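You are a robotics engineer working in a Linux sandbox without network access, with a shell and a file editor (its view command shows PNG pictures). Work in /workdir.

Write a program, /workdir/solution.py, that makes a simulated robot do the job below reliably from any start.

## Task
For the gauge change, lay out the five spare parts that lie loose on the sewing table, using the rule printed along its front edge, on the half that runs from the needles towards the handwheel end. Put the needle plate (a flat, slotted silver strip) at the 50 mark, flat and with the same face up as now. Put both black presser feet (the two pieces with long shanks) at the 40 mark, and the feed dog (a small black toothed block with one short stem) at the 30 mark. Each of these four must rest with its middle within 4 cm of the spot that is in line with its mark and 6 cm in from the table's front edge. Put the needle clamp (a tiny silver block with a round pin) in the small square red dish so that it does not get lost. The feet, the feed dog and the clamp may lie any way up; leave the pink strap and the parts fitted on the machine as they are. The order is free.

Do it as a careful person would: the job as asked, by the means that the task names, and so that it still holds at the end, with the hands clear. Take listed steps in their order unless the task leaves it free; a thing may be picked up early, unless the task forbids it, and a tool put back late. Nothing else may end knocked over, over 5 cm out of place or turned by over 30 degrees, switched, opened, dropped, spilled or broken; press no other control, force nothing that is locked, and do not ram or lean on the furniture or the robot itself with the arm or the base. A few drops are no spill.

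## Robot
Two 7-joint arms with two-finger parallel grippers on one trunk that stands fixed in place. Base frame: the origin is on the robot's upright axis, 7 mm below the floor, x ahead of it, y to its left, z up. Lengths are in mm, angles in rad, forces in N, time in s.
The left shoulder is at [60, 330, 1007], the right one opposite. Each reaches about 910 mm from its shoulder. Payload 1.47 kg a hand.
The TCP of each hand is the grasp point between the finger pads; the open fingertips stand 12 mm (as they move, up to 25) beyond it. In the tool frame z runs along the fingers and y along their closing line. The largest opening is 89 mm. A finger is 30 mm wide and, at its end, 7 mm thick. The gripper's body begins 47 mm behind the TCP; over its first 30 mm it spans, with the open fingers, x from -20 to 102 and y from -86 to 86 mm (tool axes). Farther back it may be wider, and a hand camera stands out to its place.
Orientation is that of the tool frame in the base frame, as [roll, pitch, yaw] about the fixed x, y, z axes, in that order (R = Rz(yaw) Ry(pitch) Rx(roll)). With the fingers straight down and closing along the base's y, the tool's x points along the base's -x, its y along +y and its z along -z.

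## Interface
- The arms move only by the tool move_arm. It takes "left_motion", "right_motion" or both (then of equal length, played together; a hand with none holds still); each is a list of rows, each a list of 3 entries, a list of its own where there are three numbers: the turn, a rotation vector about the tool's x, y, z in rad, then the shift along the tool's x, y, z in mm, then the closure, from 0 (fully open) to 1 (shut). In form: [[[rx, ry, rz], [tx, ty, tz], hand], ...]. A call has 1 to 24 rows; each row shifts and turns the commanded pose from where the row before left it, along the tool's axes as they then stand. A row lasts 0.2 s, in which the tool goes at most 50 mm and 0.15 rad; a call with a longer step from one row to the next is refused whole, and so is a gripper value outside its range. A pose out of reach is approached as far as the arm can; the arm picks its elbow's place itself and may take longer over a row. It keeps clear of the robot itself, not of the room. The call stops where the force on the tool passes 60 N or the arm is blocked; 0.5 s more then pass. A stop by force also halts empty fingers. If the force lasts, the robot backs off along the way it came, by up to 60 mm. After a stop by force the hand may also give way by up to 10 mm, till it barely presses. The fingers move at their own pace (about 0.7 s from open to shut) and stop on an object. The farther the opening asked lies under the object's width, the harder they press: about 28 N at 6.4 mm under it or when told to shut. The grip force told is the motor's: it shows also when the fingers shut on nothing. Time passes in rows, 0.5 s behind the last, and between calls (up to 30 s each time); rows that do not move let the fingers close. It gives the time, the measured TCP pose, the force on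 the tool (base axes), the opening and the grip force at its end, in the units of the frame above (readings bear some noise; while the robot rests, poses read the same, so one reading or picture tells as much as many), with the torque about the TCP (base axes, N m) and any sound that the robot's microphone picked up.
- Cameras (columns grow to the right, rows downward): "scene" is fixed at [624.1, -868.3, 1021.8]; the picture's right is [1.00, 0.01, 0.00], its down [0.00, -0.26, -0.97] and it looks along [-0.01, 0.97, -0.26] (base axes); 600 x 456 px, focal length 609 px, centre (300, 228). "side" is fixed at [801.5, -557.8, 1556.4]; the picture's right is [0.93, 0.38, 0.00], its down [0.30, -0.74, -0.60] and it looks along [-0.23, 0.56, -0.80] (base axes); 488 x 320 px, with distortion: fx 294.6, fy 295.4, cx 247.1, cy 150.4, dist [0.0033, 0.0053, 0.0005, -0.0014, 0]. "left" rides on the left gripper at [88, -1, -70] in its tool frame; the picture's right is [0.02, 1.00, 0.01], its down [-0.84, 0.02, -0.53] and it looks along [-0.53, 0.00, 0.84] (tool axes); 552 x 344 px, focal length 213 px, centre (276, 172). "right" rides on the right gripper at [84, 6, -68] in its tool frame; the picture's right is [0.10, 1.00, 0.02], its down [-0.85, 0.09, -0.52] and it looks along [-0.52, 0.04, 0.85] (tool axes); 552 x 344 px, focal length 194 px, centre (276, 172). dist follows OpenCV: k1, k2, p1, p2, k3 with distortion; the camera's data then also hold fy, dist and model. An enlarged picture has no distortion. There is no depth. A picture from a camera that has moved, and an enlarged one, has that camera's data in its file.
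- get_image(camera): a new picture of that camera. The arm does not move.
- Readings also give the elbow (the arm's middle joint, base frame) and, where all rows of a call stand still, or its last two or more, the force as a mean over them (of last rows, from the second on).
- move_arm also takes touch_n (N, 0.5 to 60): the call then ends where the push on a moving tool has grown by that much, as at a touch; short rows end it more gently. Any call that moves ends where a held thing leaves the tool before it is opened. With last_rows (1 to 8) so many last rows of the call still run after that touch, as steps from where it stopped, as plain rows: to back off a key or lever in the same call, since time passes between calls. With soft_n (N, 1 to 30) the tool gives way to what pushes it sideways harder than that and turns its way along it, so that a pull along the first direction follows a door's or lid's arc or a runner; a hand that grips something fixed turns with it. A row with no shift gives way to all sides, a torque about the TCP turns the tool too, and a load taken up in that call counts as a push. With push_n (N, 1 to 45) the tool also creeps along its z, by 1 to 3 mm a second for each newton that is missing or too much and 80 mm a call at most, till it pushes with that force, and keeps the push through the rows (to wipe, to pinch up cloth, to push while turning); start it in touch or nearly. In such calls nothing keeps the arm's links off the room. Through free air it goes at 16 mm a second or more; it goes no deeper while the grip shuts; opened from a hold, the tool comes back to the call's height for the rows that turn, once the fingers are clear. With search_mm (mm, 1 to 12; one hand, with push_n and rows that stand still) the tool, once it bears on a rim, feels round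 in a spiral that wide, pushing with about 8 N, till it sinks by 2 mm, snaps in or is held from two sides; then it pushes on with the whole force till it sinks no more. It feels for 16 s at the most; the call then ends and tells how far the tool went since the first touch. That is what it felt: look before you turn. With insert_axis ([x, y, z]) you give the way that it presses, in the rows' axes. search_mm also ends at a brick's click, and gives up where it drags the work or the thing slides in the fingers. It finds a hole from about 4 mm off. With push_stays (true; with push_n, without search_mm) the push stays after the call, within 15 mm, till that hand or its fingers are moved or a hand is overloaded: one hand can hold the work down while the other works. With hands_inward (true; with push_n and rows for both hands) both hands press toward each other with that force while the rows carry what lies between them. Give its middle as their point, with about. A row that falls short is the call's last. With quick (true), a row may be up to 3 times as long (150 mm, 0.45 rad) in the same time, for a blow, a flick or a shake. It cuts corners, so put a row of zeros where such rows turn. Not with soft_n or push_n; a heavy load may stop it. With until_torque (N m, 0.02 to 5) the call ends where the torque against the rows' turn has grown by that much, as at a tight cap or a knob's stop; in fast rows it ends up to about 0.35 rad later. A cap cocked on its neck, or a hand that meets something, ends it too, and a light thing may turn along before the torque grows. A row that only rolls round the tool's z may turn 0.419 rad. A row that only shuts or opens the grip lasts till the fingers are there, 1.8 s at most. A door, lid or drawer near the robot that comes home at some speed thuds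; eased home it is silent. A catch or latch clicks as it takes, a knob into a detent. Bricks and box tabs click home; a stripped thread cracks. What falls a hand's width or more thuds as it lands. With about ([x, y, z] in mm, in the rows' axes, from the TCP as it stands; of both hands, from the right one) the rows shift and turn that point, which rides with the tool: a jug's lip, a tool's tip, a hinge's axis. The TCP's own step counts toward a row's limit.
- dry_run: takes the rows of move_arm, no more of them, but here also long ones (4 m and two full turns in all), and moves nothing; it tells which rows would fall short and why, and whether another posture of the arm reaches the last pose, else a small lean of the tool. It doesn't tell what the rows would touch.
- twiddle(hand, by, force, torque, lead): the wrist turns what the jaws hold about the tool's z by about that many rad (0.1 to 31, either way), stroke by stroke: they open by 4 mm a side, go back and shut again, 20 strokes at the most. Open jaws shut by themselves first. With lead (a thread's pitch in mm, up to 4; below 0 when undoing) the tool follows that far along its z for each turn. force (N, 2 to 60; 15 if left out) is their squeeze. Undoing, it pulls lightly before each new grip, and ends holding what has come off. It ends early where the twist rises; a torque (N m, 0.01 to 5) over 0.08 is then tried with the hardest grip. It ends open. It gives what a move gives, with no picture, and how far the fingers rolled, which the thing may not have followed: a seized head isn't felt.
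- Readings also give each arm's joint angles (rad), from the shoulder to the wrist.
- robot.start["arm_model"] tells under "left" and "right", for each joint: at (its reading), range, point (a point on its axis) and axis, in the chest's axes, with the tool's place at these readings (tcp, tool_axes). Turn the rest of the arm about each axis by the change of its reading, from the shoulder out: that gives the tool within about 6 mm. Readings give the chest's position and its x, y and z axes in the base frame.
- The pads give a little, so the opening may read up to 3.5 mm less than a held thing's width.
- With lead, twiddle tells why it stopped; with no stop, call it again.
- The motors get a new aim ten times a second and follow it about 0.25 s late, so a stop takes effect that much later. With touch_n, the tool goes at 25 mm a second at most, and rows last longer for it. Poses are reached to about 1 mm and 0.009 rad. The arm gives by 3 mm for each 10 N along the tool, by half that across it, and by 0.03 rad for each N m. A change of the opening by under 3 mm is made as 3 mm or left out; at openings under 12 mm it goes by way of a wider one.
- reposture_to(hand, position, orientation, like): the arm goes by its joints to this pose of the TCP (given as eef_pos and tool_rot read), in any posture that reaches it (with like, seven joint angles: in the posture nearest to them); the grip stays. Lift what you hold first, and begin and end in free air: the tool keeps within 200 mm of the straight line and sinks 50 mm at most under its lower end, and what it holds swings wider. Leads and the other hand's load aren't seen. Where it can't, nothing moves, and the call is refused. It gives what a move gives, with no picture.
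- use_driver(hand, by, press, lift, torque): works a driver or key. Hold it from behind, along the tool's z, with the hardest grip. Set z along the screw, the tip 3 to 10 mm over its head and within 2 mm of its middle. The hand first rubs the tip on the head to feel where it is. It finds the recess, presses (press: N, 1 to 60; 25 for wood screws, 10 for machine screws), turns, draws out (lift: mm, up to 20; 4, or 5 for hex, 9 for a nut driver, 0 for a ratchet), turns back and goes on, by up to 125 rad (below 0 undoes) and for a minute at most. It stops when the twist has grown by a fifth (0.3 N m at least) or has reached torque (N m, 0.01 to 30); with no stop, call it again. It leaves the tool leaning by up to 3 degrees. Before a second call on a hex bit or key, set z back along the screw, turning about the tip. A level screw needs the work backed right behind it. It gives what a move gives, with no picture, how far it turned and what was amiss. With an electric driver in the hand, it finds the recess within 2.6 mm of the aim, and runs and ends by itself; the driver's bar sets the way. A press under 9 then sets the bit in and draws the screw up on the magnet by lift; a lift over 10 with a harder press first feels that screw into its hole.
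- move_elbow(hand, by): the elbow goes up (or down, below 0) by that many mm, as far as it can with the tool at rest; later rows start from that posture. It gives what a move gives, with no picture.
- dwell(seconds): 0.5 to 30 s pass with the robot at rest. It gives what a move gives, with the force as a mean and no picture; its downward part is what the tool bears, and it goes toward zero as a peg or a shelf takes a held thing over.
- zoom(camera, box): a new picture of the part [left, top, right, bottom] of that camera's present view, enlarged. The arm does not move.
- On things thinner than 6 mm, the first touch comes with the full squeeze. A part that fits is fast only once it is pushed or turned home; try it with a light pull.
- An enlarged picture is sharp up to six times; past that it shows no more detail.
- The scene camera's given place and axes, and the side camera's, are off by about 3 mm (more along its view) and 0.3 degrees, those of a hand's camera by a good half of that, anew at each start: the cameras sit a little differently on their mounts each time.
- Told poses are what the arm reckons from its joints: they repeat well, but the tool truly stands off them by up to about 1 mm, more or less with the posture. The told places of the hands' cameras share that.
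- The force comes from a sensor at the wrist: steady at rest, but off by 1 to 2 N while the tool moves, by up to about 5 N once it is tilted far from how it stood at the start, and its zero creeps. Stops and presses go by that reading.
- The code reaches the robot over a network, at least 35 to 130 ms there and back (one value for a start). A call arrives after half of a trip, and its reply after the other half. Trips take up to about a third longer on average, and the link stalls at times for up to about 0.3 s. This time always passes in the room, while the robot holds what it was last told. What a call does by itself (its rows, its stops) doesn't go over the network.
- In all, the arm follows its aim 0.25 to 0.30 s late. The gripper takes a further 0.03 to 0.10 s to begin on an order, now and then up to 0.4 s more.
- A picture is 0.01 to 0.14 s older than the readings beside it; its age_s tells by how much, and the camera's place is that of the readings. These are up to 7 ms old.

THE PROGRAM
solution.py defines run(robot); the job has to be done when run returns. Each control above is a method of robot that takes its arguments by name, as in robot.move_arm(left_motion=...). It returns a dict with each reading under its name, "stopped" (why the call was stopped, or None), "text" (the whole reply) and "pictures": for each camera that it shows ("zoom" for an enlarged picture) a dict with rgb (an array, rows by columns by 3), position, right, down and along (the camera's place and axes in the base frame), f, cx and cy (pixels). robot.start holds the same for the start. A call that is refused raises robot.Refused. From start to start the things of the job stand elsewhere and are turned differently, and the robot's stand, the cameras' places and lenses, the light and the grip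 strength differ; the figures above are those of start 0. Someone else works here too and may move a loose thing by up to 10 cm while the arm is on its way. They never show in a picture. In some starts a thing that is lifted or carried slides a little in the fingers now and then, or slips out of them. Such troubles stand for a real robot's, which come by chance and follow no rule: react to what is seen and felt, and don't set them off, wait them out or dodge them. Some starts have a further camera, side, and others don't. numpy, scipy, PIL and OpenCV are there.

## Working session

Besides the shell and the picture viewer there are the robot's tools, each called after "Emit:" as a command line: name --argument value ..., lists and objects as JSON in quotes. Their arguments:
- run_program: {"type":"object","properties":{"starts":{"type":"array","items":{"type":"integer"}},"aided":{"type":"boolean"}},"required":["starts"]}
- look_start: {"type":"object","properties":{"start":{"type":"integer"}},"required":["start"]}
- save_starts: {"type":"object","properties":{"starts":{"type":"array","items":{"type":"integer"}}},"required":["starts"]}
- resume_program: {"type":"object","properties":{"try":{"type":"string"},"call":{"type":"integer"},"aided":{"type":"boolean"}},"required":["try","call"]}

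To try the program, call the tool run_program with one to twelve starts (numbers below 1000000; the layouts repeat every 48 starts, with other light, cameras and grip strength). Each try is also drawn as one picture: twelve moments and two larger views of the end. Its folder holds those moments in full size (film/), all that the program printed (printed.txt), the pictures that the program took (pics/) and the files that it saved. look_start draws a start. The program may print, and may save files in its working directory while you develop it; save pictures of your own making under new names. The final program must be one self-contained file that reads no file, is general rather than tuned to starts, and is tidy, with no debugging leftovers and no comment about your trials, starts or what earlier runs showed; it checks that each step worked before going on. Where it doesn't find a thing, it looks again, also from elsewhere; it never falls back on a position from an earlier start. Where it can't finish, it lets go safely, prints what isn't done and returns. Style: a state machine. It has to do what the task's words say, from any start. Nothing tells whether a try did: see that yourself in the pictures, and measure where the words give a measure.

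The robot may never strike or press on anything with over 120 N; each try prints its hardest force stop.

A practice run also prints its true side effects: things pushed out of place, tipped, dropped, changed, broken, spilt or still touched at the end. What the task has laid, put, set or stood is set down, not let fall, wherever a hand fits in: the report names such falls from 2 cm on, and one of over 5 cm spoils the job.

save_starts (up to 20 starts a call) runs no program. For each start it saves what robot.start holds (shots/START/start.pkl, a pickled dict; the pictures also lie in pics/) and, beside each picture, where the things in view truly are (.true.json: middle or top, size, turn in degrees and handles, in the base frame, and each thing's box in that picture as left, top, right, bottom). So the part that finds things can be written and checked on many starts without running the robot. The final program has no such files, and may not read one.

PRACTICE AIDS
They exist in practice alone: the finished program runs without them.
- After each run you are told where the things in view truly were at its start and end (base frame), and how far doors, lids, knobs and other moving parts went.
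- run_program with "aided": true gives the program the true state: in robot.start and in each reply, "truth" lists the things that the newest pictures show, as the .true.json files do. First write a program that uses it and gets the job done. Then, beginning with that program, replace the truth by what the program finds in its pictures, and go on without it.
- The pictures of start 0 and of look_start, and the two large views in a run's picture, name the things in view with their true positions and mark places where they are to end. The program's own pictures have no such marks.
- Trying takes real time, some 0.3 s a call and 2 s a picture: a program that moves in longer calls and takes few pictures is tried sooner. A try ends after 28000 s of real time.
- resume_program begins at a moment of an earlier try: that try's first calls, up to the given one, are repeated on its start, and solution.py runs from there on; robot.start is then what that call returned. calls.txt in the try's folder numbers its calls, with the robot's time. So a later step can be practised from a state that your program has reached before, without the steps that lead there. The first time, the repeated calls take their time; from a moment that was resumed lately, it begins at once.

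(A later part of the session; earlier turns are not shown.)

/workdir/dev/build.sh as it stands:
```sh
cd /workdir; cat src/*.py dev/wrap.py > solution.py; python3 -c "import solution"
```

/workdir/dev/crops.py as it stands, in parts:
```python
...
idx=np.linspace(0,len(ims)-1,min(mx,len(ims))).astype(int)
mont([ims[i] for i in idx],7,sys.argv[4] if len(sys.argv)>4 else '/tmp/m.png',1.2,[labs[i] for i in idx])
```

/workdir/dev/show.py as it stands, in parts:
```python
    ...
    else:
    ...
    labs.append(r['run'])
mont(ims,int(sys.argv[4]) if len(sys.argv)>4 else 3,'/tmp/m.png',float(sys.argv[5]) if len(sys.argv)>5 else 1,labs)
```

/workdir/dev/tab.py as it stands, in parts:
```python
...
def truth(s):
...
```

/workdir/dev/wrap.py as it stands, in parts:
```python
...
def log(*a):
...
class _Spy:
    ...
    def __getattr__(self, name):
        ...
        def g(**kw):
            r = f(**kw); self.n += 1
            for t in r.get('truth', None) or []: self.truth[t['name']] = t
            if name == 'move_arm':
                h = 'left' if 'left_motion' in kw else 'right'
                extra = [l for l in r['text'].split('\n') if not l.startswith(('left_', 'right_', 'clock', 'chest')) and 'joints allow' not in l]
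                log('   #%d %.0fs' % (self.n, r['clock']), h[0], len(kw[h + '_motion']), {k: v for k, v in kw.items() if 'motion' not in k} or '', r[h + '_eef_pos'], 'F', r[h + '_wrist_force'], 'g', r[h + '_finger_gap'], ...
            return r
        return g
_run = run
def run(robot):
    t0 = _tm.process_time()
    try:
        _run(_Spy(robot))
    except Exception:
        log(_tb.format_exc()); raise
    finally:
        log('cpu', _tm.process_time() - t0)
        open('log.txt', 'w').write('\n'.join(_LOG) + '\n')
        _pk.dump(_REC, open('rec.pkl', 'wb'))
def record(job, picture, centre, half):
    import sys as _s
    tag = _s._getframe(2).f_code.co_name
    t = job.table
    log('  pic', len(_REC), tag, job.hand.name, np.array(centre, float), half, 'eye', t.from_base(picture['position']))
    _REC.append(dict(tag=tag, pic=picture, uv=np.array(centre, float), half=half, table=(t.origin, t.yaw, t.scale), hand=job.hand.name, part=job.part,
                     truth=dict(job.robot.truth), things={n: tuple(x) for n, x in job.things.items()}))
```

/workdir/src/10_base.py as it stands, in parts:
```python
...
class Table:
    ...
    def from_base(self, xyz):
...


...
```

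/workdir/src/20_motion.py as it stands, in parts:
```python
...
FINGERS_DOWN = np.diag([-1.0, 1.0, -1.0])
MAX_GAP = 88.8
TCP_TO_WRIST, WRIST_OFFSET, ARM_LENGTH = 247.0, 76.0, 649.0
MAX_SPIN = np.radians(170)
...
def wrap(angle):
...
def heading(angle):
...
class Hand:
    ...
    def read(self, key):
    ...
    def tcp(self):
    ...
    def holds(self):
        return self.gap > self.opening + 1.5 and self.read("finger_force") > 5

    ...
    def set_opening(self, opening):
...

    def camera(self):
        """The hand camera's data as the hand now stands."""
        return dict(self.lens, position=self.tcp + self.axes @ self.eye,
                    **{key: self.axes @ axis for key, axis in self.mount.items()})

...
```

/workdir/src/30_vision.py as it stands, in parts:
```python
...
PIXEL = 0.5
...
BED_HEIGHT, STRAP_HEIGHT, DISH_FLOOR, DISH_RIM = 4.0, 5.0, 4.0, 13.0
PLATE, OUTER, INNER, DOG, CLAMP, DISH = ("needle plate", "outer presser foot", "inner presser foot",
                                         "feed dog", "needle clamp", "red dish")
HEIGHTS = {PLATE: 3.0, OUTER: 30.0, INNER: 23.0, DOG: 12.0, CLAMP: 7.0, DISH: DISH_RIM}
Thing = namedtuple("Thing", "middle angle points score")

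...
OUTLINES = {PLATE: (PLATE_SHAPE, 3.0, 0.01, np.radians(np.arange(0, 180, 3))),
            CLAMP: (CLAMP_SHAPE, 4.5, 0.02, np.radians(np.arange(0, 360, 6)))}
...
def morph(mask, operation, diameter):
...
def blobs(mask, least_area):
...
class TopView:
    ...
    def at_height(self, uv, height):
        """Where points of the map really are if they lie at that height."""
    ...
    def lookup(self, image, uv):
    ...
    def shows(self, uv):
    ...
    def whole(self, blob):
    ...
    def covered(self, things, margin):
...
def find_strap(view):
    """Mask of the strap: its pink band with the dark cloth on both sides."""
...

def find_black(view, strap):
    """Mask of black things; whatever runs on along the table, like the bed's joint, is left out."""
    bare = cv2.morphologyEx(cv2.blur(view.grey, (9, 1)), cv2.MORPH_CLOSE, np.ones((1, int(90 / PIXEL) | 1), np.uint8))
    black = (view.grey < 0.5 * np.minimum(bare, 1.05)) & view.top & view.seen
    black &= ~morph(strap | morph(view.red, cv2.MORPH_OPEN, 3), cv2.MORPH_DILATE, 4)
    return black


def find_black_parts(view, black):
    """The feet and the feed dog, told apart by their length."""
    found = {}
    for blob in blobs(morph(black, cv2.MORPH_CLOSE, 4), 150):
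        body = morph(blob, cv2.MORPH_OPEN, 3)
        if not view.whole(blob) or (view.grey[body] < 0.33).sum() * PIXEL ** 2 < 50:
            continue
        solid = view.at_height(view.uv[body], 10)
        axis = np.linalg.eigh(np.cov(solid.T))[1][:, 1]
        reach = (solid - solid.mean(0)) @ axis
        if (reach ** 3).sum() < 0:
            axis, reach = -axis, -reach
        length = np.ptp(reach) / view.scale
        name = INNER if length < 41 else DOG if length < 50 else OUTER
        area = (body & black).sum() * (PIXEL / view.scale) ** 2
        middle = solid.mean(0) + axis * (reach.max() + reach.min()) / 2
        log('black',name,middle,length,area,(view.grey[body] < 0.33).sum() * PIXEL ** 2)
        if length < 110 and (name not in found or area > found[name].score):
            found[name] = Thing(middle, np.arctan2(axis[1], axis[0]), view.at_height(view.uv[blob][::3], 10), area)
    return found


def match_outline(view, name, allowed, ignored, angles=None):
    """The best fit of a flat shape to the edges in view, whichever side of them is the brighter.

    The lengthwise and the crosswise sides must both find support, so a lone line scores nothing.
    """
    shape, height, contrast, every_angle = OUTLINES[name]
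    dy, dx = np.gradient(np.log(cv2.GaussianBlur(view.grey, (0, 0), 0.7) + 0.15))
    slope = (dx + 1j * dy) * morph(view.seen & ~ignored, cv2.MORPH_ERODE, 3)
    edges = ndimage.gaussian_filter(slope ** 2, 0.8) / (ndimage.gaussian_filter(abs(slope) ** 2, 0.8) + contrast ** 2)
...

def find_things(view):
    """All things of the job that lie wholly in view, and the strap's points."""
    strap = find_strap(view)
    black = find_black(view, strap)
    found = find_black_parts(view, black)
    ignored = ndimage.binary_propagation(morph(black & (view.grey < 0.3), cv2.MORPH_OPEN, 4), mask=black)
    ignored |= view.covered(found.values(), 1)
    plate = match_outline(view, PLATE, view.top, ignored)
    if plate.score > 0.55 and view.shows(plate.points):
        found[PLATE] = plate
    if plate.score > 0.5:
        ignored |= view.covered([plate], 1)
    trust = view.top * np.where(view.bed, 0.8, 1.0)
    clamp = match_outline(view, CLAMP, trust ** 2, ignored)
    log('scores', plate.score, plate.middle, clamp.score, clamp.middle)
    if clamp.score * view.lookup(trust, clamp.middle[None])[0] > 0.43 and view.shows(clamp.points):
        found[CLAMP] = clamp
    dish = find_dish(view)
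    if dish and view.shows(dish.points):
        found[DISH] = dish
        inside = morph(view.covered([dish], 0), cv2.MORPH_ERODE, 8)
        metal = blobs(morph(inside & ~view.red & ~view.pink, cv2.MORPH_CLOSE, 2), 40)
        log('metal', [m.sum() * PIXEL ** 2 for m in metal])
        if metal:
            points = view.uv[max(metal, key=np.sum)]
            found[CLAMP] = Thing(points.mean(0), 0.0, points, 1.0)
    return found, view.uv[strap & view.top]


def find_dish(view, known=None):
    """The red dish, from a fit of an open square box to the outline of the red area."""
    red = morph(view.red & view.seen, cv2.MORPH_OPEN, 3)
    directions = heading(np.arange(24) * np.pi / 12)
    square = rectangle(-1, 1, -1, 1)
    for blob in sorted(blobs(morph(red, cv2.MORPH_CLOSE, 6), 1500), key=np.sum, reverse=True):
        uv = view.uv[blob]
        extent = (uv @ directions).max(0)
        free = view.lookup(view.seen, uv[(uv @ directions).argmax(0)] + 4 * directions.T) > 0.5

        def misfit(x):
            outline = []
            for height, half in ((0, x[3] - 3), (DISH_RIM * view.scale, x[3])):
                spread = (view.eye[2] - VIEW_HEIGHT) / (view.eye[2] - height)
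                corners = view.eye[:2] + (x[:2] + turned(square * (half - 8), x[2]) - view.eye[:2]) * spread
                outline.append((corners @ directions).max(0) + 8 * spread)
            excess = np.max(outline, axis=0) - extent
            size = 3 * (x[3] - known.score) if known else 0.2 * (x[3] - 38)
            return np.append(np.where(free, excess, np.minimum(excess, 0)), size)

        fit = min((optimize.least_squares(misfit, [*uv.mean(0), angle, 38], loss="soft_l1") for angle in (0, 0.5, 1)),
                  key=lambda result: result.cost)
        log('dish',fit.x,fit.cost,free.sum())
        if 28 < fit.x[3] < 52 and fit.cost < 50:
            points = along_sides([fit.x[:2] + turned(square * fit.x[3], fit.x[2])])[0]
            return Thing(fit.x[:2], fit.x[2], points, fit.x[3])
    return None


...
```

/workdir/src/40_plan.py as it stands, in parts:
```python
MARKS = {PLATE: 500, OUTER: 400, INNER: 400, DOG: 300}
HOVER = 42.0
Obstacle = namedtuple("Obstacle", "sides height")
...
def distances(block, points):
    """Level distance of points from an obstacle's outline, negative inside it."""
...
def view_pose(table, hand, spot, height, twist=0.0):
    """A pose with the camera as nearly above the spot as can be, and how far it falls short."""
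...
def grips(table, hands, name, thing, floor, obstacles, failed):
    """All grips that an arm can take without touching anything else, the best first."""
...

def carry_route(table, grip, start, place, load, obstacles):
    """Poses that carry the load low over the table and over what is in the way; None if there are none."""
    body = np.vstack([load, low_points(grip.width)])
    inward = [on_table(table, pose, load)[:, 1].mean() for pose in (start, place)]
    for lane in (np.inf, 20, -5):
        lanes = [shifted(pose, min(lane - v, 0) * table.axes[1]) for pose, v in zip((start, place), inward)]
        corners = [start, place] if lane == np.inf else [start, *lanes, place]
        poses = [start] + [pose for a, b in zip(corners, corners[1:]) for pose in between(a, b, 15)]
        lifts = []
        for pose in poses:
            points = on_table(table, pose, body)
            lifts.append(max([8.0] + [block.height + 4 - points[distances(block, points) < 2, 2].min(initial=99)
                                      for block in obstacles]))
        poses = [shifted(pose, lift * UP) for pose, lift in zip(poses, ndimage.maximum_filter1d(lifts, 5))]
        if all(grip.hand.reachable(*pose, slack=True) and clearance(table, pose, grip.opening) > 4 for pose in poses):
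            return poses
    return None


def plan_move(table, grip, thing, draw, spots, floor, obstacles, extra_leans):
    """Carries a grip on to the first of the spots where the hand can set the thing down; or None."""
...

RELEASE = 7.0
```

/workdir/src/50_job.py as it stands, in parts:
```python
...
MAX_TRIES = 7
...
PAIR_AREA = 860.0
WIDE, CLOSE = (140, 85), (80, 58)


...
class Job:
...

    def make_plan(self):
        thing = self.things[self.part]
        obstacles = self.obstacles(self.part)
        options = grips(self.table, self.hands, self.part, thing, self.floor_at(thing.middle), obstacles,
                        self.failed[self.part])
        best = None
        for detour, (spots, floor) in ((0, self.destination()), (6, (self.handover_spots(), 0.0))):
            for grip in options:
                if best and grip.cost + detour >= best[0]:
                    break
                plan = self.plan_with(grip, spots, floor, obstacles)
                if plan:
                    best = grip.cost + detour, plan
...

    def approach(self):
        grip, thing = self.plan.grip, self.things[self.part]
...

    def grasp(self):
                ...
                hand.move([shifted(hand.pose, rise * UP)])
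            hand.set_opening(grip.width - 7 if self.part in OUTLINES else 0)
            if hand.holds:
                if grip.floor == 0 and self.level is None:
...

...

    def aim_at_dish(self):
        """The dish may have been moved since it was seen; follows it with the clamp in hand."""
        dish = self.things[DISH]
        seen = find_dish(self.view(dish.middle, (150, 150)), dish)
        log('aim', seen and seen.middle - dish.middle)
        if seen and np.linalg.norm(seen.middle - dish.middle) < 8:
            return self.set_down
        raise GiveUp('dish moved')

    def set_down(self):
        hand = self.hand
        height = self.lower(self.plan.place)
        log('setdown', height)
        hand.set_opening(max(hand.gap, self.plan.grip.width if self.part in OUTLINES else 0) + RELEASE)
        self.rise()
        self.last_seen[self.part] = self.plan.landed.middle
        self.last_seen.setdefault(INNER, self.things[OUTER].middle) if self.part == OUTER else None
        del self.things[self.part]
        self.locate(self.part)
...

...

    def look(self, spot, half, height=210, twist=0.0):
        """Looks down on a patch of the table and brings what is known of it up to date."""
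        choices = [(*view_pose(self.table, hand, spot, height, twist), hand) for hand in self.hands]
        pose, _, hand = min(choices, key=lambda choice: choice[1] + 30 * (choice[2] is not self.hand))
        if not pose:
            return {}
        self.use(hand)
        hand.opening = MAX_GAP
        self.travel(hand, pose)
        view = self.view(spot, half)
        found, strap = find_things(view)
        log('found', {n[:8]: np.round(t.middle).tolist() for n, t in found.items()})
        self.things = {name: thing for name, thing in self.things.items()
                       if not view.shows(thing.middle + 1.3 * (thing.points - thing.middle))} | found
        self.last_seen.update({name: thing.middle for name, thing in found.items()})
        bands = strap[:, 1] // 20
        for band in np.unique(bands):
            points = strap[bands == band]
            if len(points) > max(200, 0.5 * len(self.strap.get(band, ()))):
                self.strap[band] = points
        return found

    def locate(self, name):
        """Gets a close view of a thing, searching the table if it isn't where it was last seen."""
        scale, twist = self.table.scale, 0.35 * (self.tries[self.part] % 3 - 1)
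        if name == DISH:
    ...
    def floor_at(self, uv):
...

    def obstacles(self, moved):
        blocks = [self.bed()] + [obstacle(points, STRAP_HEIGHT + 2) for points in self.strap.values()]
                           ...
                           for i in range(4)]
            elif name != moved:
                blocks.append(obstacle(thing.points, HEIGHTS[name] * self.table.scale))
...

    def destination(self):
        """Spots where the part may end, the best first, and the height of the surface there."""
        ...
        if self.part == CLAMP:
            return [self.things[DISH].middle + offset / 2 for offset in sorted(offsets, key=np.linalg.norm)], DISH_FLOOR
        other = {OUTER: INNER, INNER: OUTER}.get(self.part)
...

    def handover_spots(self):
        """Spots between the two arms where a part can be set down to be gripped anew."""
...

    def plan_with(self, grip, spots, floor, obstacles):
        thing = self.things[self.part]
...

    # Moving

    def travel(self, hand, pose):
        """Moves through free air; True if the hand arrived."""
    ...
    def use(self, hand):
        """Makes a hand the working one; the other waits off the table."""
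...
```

View /tmp/m.png

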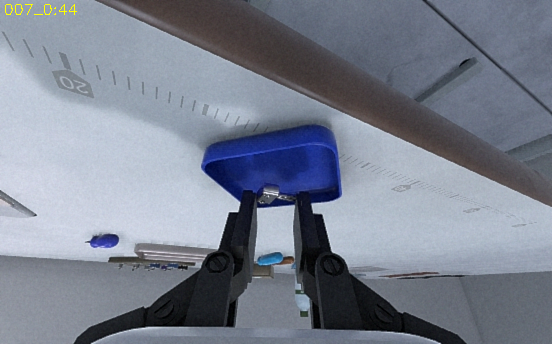

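View /tmp/m2.png

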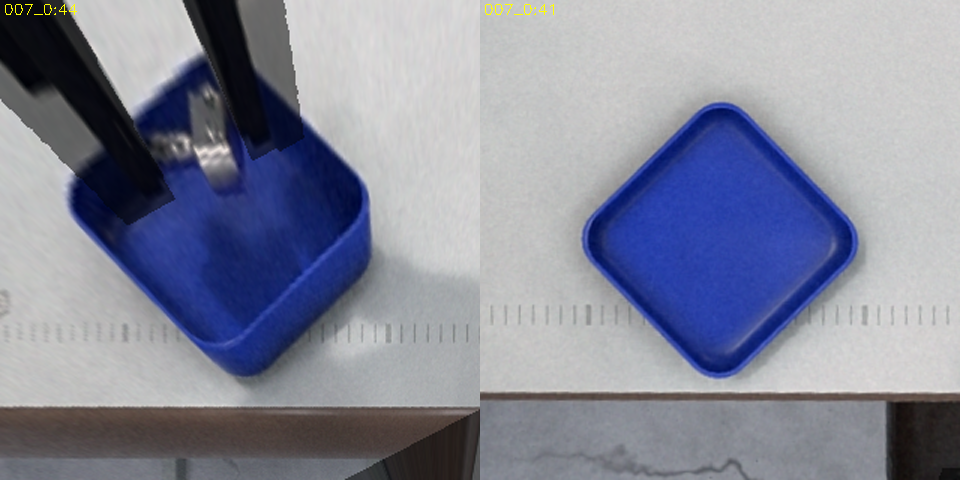

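```bash
cd /workdir && sed -i "s/^mont(ims,/mont([i[...,::-1] for i in ims],/" dev/show.py && sed -i "s/mont(\[ims\[i\] for/mont([ims[i][...,::-1] for/" dev/crops.py && python3 - <<'E'
import re
p='src/30_vision.py'; s=open(p).read()
a=s.index('def find_black(view, strap):'); b=s.index('def match_outline')
s=s[:a]+'''def find_black(view, strap):
    """Mask of black things; whatever runs on along the table, like the bed's joint, is left out."""
    bare = cv2.morphologyEx(cv2.blur(view.grey, (9, 1)), cv2.MORPH_CLOSE, np.ones((1, int(90 / PIXEL) | 1), np.uint8))
    black = (view.grey < 0.52 * np.minimum(bare, 1.05)) & view.top & view.seen
    return black & ~morph(strap | morph(view.red, cv2.MORPH_OPEN, 3), cv2.MORPH_DILATE, 4)


def find_black_parts(views, black, last_seen):
    """The feet and the feed dog, told apart by their length and breadth and by where they lay before."""
    view, scale = views[0], views[0].scale
    deep = np.any([(other.grey < 0.36) & other.seen for other in views], axis=0)
    things, costs = [], []
    for blob in blobs(morph(black, cv2.MORPH_CLOSE, 4), 150):
        body = morph(blob, cv2.MORPH_OPEN, 3)
        if not any(other.whole(blob) for other in views) or (body & deep).sum() * PIXEL ** 2 < 50:
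            continue
        solid, points = (np.mean([other.at_height(view.uv[mask], 10) for other in views], axis=0)
                         for mask in (body, blob))
        axis = np.linalg.eigh(np.cov(solid.T))[1][:, 1]
        reach = (solid - solid.mean(0)) @ axis
        if (reach ** 3).sum() < 0:
            axis, reach = -axis, -reach
        middle = solid.mean(0) + axis * (reach.max() + reach.min()) / 2
        breadth = 2 * PIXEL * ndimage.distance_transform_edt(ndimage.binary_fill_holes(body)).max()
        size = np.array([np.ptp(reach), breadth]) / scale
        log('black', middle, size, (body & black).sum() * (PIXEL / scale) ** 2, (body & deep).sum() * PIXEL ** 2)
        if size[0] < 110:
            things.append(Thing(middle, np.arctan2(axis[1], axis[0]), points[::3],
                                (body & black).sum() * (PIXEL / scale) ** 2))
            costs.append([np.linalg.norm(size - np.clip(size, *limits))
                          + 3 * (np.linalg.norm(middle - last_seen.get(name, middle)) > 20)
                          for name, limits in BLACK_SIZES.items()])
    rows, columns = optimize.linear_sum_assignment(np.reshape(costs, (-1, len(BLACK_SIZES))))
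    return {list(BLACK_SIZES)[column]: things[row] for row, column in zip(rows, columns)}


'''+s[b:]
a=s.index('def find_things(view):'); b=s.index('def find_dish')
s=s[:a]+'''def find_silver(views, name, trust, ignored):
    """The plate or the clamp: the better of its two fits, or their mean where they agree."""
    fits = [match_outline(view, name, trust ** 2, mask) for view, mask in zip(views, ignored)]
    fits = [fit._replace(score=fit.score * views[0].lookup(trust, fit.middle[None])[0]) for fit in fits]
    other, best = sorted(fits, key=lambda fit: fit.score)
    log('scores', name[7:], best.score, best.middle, other.score, other.middle)
    shift = (other.middle - best.middle) / 2
    if np.linalg.norm(shift) < 2 and other.score > 0.7 * best.score:
        return best._replace(middle=best.middle + shift, points=best.points + shift)
    return best


def find_things(views, last_seen):
    """All things of the job that lie wholly in one of two views of the same patch, and the strap's points."""
    view = views[0]
    straps = [find_strap(other) for other in views]
    blacks = [find_black(other, strap) for other, strap in zip(views, straps)]
    found = find_black_parts(views, np.any(blacks, axis=0), last_seen)
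    ignored = [ndimage.binary_propagation(morph(black & (other.grey < 0.3), cv2.MORPH_OPEN, 4), mask=black)
               | view.covered(found.values(), 1) for other, black in zip(views, blacks)]
    plate = find_silver(views, PLATE, 1.0 * view.top, ignored)
    if plate.score > 0.52:
        found[PLATE] = plate
        ignored = [mask | view.covered([plate], 1) for mask in ignored]
    clamp = find_silver(views, CLAMP, view.top * np.where(view.bed, 0.8, 1.0), ignored)
    if clamp.score > 0.43:
        found[CLAMP] = clamp
    dishes = [(dish, other) for other in views if (dish := find_dish(other))]
    if dishes:
        found[DISH] = dishes[0][0]
        clamps = [clamp for dish, other in dishes if (clamp := find_in_dish(other, dish))]
        if len(clamps) == len(dishes):
            found[CLAMP] = clamps[0]
    found = {name: thing for name, thing in found.items() if any(other.shows(thing.points) for other in views)}
    return found, view.uv[np.any(straps, axis=0) & view.top]


def find_in_dish(view, dish):
    """The bit of metal that lies in the dish, if there is one."""
    inside = morph(view.covered([dish], 0), cv2.MORPH_ERODE, 8) & view.seen
    metal = blobs(morph(inside & ~view.red & ~view.pink, cv2.MORPH_CLOSE, 2), 40)
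    log('metal', [m.sum() * PIXEL ** 2 for m in metal])
    if not metal:
        return None
    points = view.uv[max(metal, key=np.sum)]
    return Thing(points.mean(0), 0.0, points, 1.0)


'''+s[b:]
s=s.replace('if 28 < fit.x[3] < 52 and fit.cost < 50:','if 28 < fit.x[3] < 52 and fit.cost < (300 if known else 50):')
s=s.replace('''Thing = namedtuple(''','''BLACK_SIZES = {OUTER: ((53, 0), (110, 40)), INNER: ((0, 0), (41, 17)), DOG: ((0, 20), (48, 40))}
Thing = namedtuple(''')
open(p,'w').write(s)

p='src/20_motion.py'; s=open(p).read()
s=s.replace('return self.gap > self.opening + 1.5 and self.read("finger_force") > 5','return self.gap > 1.5 and self.read("finger_force") > 4')
s=s.replace('''    def camera(self):''','''    def squeeze(self, width, firm):
        """Closes in small steps till the fingers hold something; a full squeeze would flip a thin part."""
        opening = width - 2.2
        while not self.holds and self.opening > 0:
            self.set_opening(opening)
            opening = self.opening - GRIP_STEP
            if firm and self.holds:
                self.set_opening(opening)
                opening -= GRIP_STEP
        return self.holds

    def camera(self):''')
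s=s.replace('MAX_GAP = 88.8\n','MAX_GAP, GRIP_STEP = 88.8, 3.2\n')
open(p,'w').write(s)

p='src/40_plan.py'; s=open(p).read()
s=s.replace('\n\nRELEASE = 7.0\n','').replace('HOVER = 42.0','HOVER, RELEASE = 42.0, 7.0')
open(p,'w').write(s)

p='src/50_job.py'; s=open(p).read()
a=s.index('    def look(self, spot'); b=s.index("        self.last_seen.update({name: thing.middle")
s=s[:a]+'''    def look(self, spot, half, height=210, twist=0.0):
        """Looks down on a patch of the table and brings what is known of it up to date.

        It takes two pictures, since from one place a shiny face can look just like the table.
        """
        choices = []
        for hand in self.hands:
            poses, shorts = zip(*(view_pose(self.table, hand, np.add(spot, (side, 0)), height, twist)
                                  for side in (-SIDESTEP, SIDESTEP)))
            choices.append((max(shorts) + 30 * (hand is not self.hand), poses, hand))
        short, poses, hand = min(choices, key=lambda choice: choice[0])
        if short == np.inf:
            return {}
        self.use(hand)
        hand.opening = MAX_GAP
        views = []
        for pose in sorted(poses, key=lambda pose: np.linalg.norm(pose.tcp - hand.tcp)):
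            self.travel(hand, pose)
            views.append(self.view(spot, half))
        found, strap = find_things(views, self.last_seen)
        log('found', {n[:8]: np.round(t.middle).tolist() for n, t in found.items()})
        self.things = {name: thing for name, thing in self.things.items()
                       if not all(view.shows(thing.middle + 1.3 * (thing.points - thing.middle)) for view in views)}
        self.things.update(found)
'''+s[b:]
s=s.replace('WIDE, CLOSE = (140, 85), (80, 58)','WIDE, CLOSE = (140, 85), (80, 58)\nSIDESTEP = 45.0')

a=s.index('    def make_plan(self):'); b=s.index('    def approach(self):')
s=s[:a]+'''    def make_plan(self):
        thing = self.things[self.part]
        self.plan = self.best_plan(grips(self.table, self.hands, self.part, thing, self.floor_at(thing.middle),
                                         self.obstacles(), self.failed[self.part]))
        if self.plan:
            return self.approach
        self.tries[self.part] += 2
        return self.choose

'''+s[b:]
s=s.replace('''            hand.set_opening(grip.width - 7 if self.part in OUTLINES else 0)
            if hand.holds:''','''            if hand.squeeze(grip.width, firm=self.part != PLATE):''')
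a=s.index('    def aim_at_dish(self):'); b=s.index('    def set_down(self):')
s=s[:a]+'''    def aim_at_dish(self):
        """The dish may have been moved since it was seen; follows it with the clamp in hand."""
        dish = self.things[DISH]
        seen = find_dish(self.view(dish.middle, (170, 170)), dish)
        log('aim', seen and seen.middle - dish.middle)
        if seen and np.linalg.norm(seen.middle - dish.middle) < 10:
            return self.set_down
        self.tries[CLAMP] += 1
        del self.things[DISH]
        if seen and self.tries[CLAMP] < MAX_TRIES:
            self.things[DISH], self.last_seen[DISH] = seen, seen.middle
        self.things[CLAMP] = self.plan.landed
        self.plan = self.best_plan([self.plan.grip._replace(pose=self.plan.place, floor=self.plan.floor)])
        return self.carry if self.plan else self.recover

'''+s[b:]
s=s.replace('''        self.last_seen.setdefault(INNER, self.things[OUTER].middle) if self.part == OUTER else None
''','''        if self.part == OUTER and INNER not in self.things:
            self.last_seen[INNER] = self.things[OUTER].middle
''')
s=s.replace('def obstacles(self, moved):','def obstacles(self):').replace('elif name != moved:','elif name != self.part:')
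a=s.index('    def plan_with(self'); b=s.index('    # Moving')
s=s[:a]+'''    def best_plan(self, options):
        """The cheapest of the grips with a way to the part's place, or to a spot where it is gripped anew."""
        thing, obstacles = self.things[self.part], self.obstacles()
        # The inner foot may lie in the outer one's fork; drawing the outer foot back along its shank frees it.
        nested = self.part == OUTER and INNER not in self.things
        draw = np.append(24 * heading(thing.angle), 6) @ self.table.axes if nested else np.zeros(3)
        extra_leans = (0.0, 0.1, 0.2, 0.3) if self.part == CLAMP else (0.0,)
        least, best = np.inf, None
        for detour, (spots, floor) in ((0, self.destination()), (6, (self.handover_spots(), 0.0))):
            for grip in options:
                if grip.cost + detour >= least:
                    break
                plan = plan_move(self.table, grip, thing, draw, spots, floor, obstacles, extra_leans)
                if plan:
                    least, best = grip.cost + detour, plan
        log(*(('plan', best.grip.hand.name, 'cost', best.grip.cost, least, 'turn', np.degrees(best.grip.angle - thing.angle), 'yaw', np.degrees(best.grip.pose.yaw), np.degrees(best.place.yaw), 'lean', np.degrees(best.grip.pose.lean), np.degrees(best.place.lean), 'w', best.grip.width, best.grip.opening, 'to', best.landed.middle, 'lift', max(p.tcp[2] for p in best.route) - best.grip.pose.tcp[2]) if best else ('NOPLAN', len(options))))
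        return best

'''+s[b:]
s=s.replace('''            return [self.things[DISH].middle + offset / 2 for offset in sorted(offsets, key=np.linalg.norm)], DISH_FLOOR''','''            offsets = sorted(offsets, key=np.linalg.norm) if DISH in self.things else []
            return [self.things[DISH].middle + offset / 2 for offset in offsets], DISH_FLOOR''')
open(p,'w').write(s)
E
sh dev/build.sh
```

```text
(no output)
```

```bash
cd /workdir && grep -n "def squeeze" -A12 src/20_motion.py && grep -n "def carry" -A10 src/50_job.py && grep -c "best_plan" src/50_job.py && grep -n "lifts.append" -B3 -A3 src/40_plan.py
```

```text
161:    def squeeze(self, width, firm):
162-        """Closes in small steps till the fingers hold something; a full squeeze would flip a thin part."""
163-        opening = width - 2.2
164-        while not self.holds and self.opening > 0:
165-            self.set_opening(opening)
166-            opening = self.opening - GRIP_STEP
167-            if firm and self.holds:
168-                self.set_opening(opening)
169-                opening -= GRIP_STEP
170-        return self.holds
171-
172-    def camera(self):
173-        """The hand camera's data as the hand now stands."""
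146:    def carry(self):
147-        hand, route = self.hand, self.plan.route
148-        level = (self.level or 0.0) * UP
149-        lifted = shifted(hand.pose, 7 * UP)
150-        if hand.move([lifted, shifted(route[0], level)], step=3) and hand.holds:
151-            if hand.move([shifted(pose, level) for pose in route[1:]], step=20) and hand.holds:
152-                return self.aim_at_dish if self.plan.floor else self.set_down
153-        return self.recover
154-
155-    def aim_at_dish(self):
156-        """The dish may have been moved since it was seen; follows it with the clamp in hand."""
3
122-        lifts = []
123-        for pose in poses:
124-            points = on_table(table, pose, body)
125:            lifts.append(max([8.0] + [block.height + 4 - points[distances(block, points) < 2, 2].min(initial=99)
126-                                      for block in obstacles]))
127-        poses = [shifted(pose, lift * UP) for pose, lift in zip(poses, ndimage.maximum_filter1d(lifts, 5))]
128-        if all(grip.hand.reachable(*pose, slack=True) and clearance(table, pose, grip.opening) > 4 for pose in poses):
```

```bash
cd /workdir && python3 - <<'E'
p='src/40_plan.py'; s=open(p).read()
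s=s.replace('def carry_route(table, grip, start, place, load, obstacles):','def carry_route(table, grip, start, place, load, obstacles, least_lift):')
s=s.replace('''            lifts.append(max([8.0] + [block.height + 4 - points[distances(block, points) < 2, 2].min(initial=99)
                                      for block in obstacles]))''','''            lifts.append(max(least_lift, *(block.height + 4 - points[distances(block, points) < 2, 2].min(initial=99)
                                           for block in obstacles)))''')
s=s.replace('place, load, obstacles)\n        if route','place, load, obstacles, 15.0 if floor else 8.0)\n        if route')
open(p,'w').write(s)
p='dev/wrap.py'; s=open(p).read()
s=s.replace('''            for t in r.get('truth', None) or []: self.truth[t['name']] = t
''','''            for t in r.get('truth', None) or []:
                o = self.truth.get(t['name']); k = 'centre' if 'centre' in t else 'top'
                if o and k in o and ('three' in t['name'] or 'dish' in t['name'] or 'strap' in t['name']) and 'sole' not in t['name'] and np.linalg.norm(np.subtract(o[k], t[k])) > 3:
                    log('     TRUE', t['name'][-18:], _uv(self, o[k]), '->', _uv(self, t[k]), 'yaw', t.get('yaw'), 'tilt', t.get('tilt'))
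                if t['name'] != 'screw dish' or k == 'top': self.truth[t['name']] = t
''')
s=s.replace('''        _run(_Spy(robot))
''','''        spy = _Spy(robot)
        _run(spy)
        if spy.truth:
            out = []; ok = True
            for n, m in (('needle plate', 50), ('outer presser foot', 40), ('inner presser foot', 40), ('feed dog', 30), ('needle clamp', 0)):
                t, g = spy.truth.get('three eighths ' + n), spy.truth.get('%d cm mark of the table rule' % m if m else 'screw dish')
                d = np.linalg.norm(np.subtract(t['centre'], g.get('top', g.get('centre')))[:2]) if t and g else 999
                out.append('%s %.0f' % (n.split()[-1 if 'foot' not in n else 0], d)); ok &= d < (33 if m else 25) and (m != 50 or t['tilt'] < 5)
            log('RESULT', 'OK' if ok else 'BAD', *out, 'calls', spy.n)
''')
s+='''_TAB = []
def _uv(spy, p):
    return np.round(_TAB[-1].from_base(p)) if _TAB else p
'''
s=s.replace("    t = job.table\n","    t = job.table; _TAB[:] = [t]\n")
open(p,'w').write(s)
E
sh dev/build.sh; cat > dev/brief.sh <<'E'
# brief log view
grep -v -E "^   #[0-9]+ [0-9]+s [lr] [0-9]+  \[[^a-zA-Z]*F [^a-zA-Z]*g [^a-zA-Z]*j7 [^a-zA-Z]*el [0-9]+ $|STATE (choose|make_plan|approach|carry|set_down)|  pic |the force on the tool changed" $1/log.txt | cut -c1-${2:-190}
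E
```

```text
(no output)
```

Emit:
run_program --starts '[0,1,2]' --aided true

```text
start 0: the program ran to its end; ended at 547 s after 181 calls; force stops 0; side effects: none; picture: runs/009_start0/film.png
truly, at the start (base frame, mm): three eighths needle plate middle [712.0, -92.0, 726.0], turned 81.0 degrees; 50 cm mark of the table rule top [689.0, -346.0, 724.0], turned -93.0 degrees; three eighths outer presser foot middle [748.0, -18.0, 732.0], turned -91.0 degrees; 40 cm mark of the table rule top [694.0, -252.0, 724.0], turned -93.0 degrees; three eighths inner presser foot middle [728.0, -16.0, 739.0], turned -95.0 degrees; three eighths feed dog middle [723.0, 52.0, 728.0], turned -86.0 degrees; 30 cm mark of the table rule top [699.0, -158.0, 724.0], turned -93.0 degrees; three eighths needle clamp middle [754.0, 81.0, 727.0], turned -27.0 degrees; screw dish top [730.0, 410.0, 728.0], turned -49.0 degrees; bobbin winder lever middle [836.0, -218.0, 938.0], turned to 0.0 degrees (shut 0.0, open 25.0); reverse lever middle [792.0, -244.0, 789.0], turned to -0.0 degrees (shut 0.0, open 24.0); handwheel middle [836.0, -289.0, 875.0], turned to 0.0 degrees (shut 0.0, open 360.0); winder spindle middle [841.0, -193.0, 936.0], turned to 0.0 degrees (shut 0.0, open 360.0); thread take-up link middle [818.0, 96.0, 901.0], turned to 0.0 degrees (shut 0.0, open 52.0); right tension knob middle [799.0, 110.0, 838.0], turned to 0.0 degrees (shut -120.0, open 120.0); stitch length dial middle [781.0, -155.0, 772.0], turned to 0.0 degrees (shut -192.0, open 135.0)
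truly, at the end (base frame, mm): three eighths needle plate middle [696.0, -346.0, 726.0], turned 70.0 degrees; 50 cm mark of the table rule top [689.0, -346.0, 724.0], turned -93.0 degrees; three eighths outer presser foot middle [709.0, -263.0, 732.0], turned -85.0 degrees; 40 cm mark of the table rule top [694.0, -252.0, 724.0], turned -93.0 degrees; three eighths inner presser foot middle [731.0, -14.0, 732.0], turned -88.0 degrees; three eighths feed dog middle [705.0, -157.0, 728.0], turned -96.0 degrees; 30 cm mark of the table rule top [699.0, -158.0, 724.0], turned -93.0 degrees; screw dish top [730.0, 410.0, 728.0], turned -49.0 degrees
truly, parts that move: bobbin winder lever turns from 0 (shut) to 25 (open) degrees: 0 at the start, 0 to 0 on the way, 0 at the end; reverse lever turns from 0 (shut) to 24 (open) degrees: -0 at the start, -0 to -0 on the way, -0 at the end; handwheel turns from 0 (shut) to 360 (open) degrees: 0 at the start, 0 to 0 on the way, 0 at the end; winder spindle turns from 0 (shut) to 360 (open) degrees: 0 at the start, 0 to 0 on the way, 0 at the end; thread take-up link turns from 0 (shut) to 52 (open) degrees: 0 at the start, 0 to 0 on the way, 0 at the end; right tension knob turns from -120 (shut) to 120 (open) degrees: 0 at the start, 0 to 0 on the way, 0 at the end; stitch length dial turns from -192 (shut) to 135 (open) degrees: 0 at the start, 0 to 0 on the way, 0 at the end; three eighths presser foot sole turns from -4 (shut) to 27 (open) degrees: 27 at the start, 27 to 27 on the way, 27 at the end
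Not done: inner presser foot

start 1: the program ran to its end; ended at 601 s after 196 calls; force stops 0; side effects: none; picture: runs/009_start1/film.png
truly, at the start (base frame, mm): three eighths needle plate middle [676.0, -131.0, 771.0], turned -128.0 degrees; 50 cm mark of the table rule top [637.0, -418.0, 769.0], turned -93.0 degrees; three eighths outer presser foot middle [703.0, -61.0, 778.0], turned -92.0 degrees; 40 cm mark of the table rule top [643.0, -315.0, 769.0], turned -93.0 degrees; three eighths inner presser foot middle [682.0, -59.0, 785.0], turned -95.0 degrees; three eighths feed dog middle [677.0, 14.0, 774.0], turned -86.0 degrees; 30 cm mark of the table rule top [649.0, -213.0, 769.0], turned -93.0 degrees; three eighths needle clamp middle [710.0, 46.0, 773.0], turned -27.0 degrees; screw dish top [706.0, 488.0, 774.0], turned -82.0 degrees; bobbin winder lever middle [798.0, -279.0, 1002.0], turned to 0.0 degrees (shut 0.0, open 25.0); handwheel middle [797.0, -356.0, 933.0], turned to 0.0 degrees (shut 0.0, open 360.0); reverse lever middle [750.0, -308.0, 840.0], turned to -0.0 degrees (shut 0.0, open 24.0); winder spindle middle [803.0, -253.0, 1000.0], turned to 0.0 degrees (shut 0.0, open 360.0); stitch length dial middle [739.0, -211.0, 821.0], turned to 0.0 degrees (shut -192.0, open 135.0); right tension knob middle [760.0, 76.0, 892.0], turned to 0.0 degrees (shut -120.0, open 120.0); left tension knob middle [762.0, 113.0, 884.0], turned to 0.0 degrees (shut -120.0, open 120.0)
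truly, at the end (base frame, mm): three eighths needle plate middle [639.0, -418.0, 771.0], turned -127.0 degrees; 50 cm mark of the table rule top [637.0, -418.0, 769.0], turned -93.0 degrees; three eighths outer presser foot middle [656.0, -329.0, 778.0], turned -93.0 degrees; 40 cm mark of the table rule top [643.0, -315.0, 769.0], turned -93.0 degrees; three eighths inner presser foot middle [661.0, -8.0, 778.0], turned -93.0 degrees; three eighths feed dog middle [653.0, -212.0, 774.0], turned -100.0 degrees; 30 cm mark of the table rule top [649.0, -213.0, 769.0], turned -93.0 degrees; three eighths needle clamp middle [708.0, 485.0, 777.0], turned -27.0 degrees; screw dish top [708.0, 485.0, 774.0], turned -82.0 degrees; three eighths presser foot sole middle [630.0, -325.0, 783.0], turned to 27.0 degrees (shut -4.0, open 27.0); screw dish middle [708.0, 485.0, 777.0], turned -82.0 degrees
truly, parts that move: bobbin winder lever turns from 0 (shut) to 25 (open) degrees: 0 at the start, 0 to 0 on the way, 0 at the end; handwheel turns from 0 (shut) to 360 (open) degrees: 0 at the start, 0 to 0 on the way, 0 at the end; reverse lever turns from 0 (shut) to 24 (open) degrees: -0 at the start, -0 to -0 on the way, -0 at the end; winder spindle turns from 0 (shut) to 360 (open) degrees: 0 at the start, 0 to 0 on the way, 0 at the end; stitch length dial turns from -192 (shut) to 135 (open) degrees: 0 at the start, 0 to 0 on the way, 0 at the end; right tension knob turns from -120 (shut) to 120 (open) degrees: 0 at the start, 0 to 0 on the way, 0 at the end; left tension knob turns from -120 (shut) to 120 (open) degrees: 0 at the start, 0 to 0 on the way, 0 at the end; speed knob turns from -70 (shut) to 70 (open) degrees: 0 at the start, 0 to 0 on the way, 0 at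 the end
Not done: inner presser foot

start 2: the program ran to its end; ended at 748 s after 384 calls; force stops 0; side effects: none; picture: runs/009_start2/film.png
truly, at the start (base frame, mm): three eighths needle plate middle [618.0, -86.0, 726.0], turned 171.0 degrees; 50 cm mark of the table rule top [651.0, -356.0, 725.0], turned -92.0 degrees; three eighths outer presser foot middle [702.0, -21.0, 733.0], turned -90.0 degrees; 40 cm mark of the table rule top [653.0, -260.0, 725.0], turned -92.0 degrees; three eighths inner presser foot middle [682.0, -19.0, 739.0], turned -93.0 degrees; three eighths feed dog middle [676.0, 49.0, 729.0], turned -85.0 degrees; 30 cm mark of the table rule top [656.0, -164.0, 725.0], turned -92.0 degrees; three eighths needle clamp middle [706.0, 80.0, 728.0], turned -26.0 degrees; screw dish top [838.0, 355.0, 729.0], turned 77.0 degrees; bobbin winder lever middle [797.0, -222.0, 942.0], turned to 0.0 degrees (shut 0.0, open 25.0); winder spindle middle [801.0, -197.0, 940.0], turned to 0.0 degrees (shut 0.0, open 360.0); reverse lever middle [753.0, -250.0, 791.0], turned to -0.0 degrees (shut 0.0, open 24.0); handwheel middle [798.0, -294.0, 878.0], turned to 0.0 degrees (shut 0.0, open 360.0); stitch length dial middle [740.0, -160.0, 774.0], turned to 0.0 degrees (shut -192.0, open 135.0); three eighths presser foot sole middle [678.0, -19.0, 738.0], turned to 27.0 degrees (shut -4.0, open 27.0); thread take-up link middle [771.0, 96.0, 905.0], turned to 0.0 degrees (shut 0.0, open 52.0)
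truly, at the end (base frame, mm): three eighths needle plate middle [656.0, -355.0, 726.0], turned 171.0 degrees; 50 cm mark of the table rule top [651.0, -356.0, 725.0], turned -92.0 degrees; three eighths outer presser foot middle [659.0, -292.0, 732.0], turned -96.0 degrees; 40 cm mark of the table rule top [653.0, -260.0, 725.0], turned -92.0 degrees; three eighths inner presser foot middle [653.0, -263.0, 732.0], turned -49.0 degrees; three eighths feed dog middle [690.0, -251.0, 729.0], turned -111.0 degrees; 30 cm mark of the table rule top [656.0, -164.0, 725.0], turned -92.0 degrees; three eighths needle clamp middle [706.0, 80.0, 728.0], turned -26.0 degrees; screw dish top [838.0, 355.0, 729.0], turned 77.0 degrees; three eighths presser foot sole middle [639.0, -288.0, 741.0], turned to -4.0 degrees (shut -4.0, open 27.0)
truly, parts that move: bobbin winder lever turns from 0 (shut) to 25 (open) degrees: 0 at the start, 0 to 0 on the way, 0 at the end; winder spindle turns from 0 (shut) to 360 (open) degrees: 0 at the start, 0 to 0 on the way, 0 at the end; reverse lever turns from 0 (shut) to 24 (open) degrees: -0 at the start, -0 to -0 on the way, -0 at the end; handwheel turns from 0 (shut) to 360 (open) degrees: 0 at the start, 0 to 0 on the way, 0 at the end; stitch length dial turns from -192 (shut) to 135 (open) degrees: 0 at the start, 0 to 0 on the way, 0 at the end; three eighths presser foot sole turns from -4 (shut) to 27 (open) degrees: 27 at the start, -4 to 27 on the way, -4 at the end; thread take-up link turns from 0 (shut) to 52 (open) degrees: 0 at the start, 0 to 0 on the way, 0 at the end; lamp key slides from 0 (shut) to 3 (open) mm: -0 at the start, -0 to -0 on the way, -0 at the end
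Not done: outer presser foot, inner presser foot, feed dog
```

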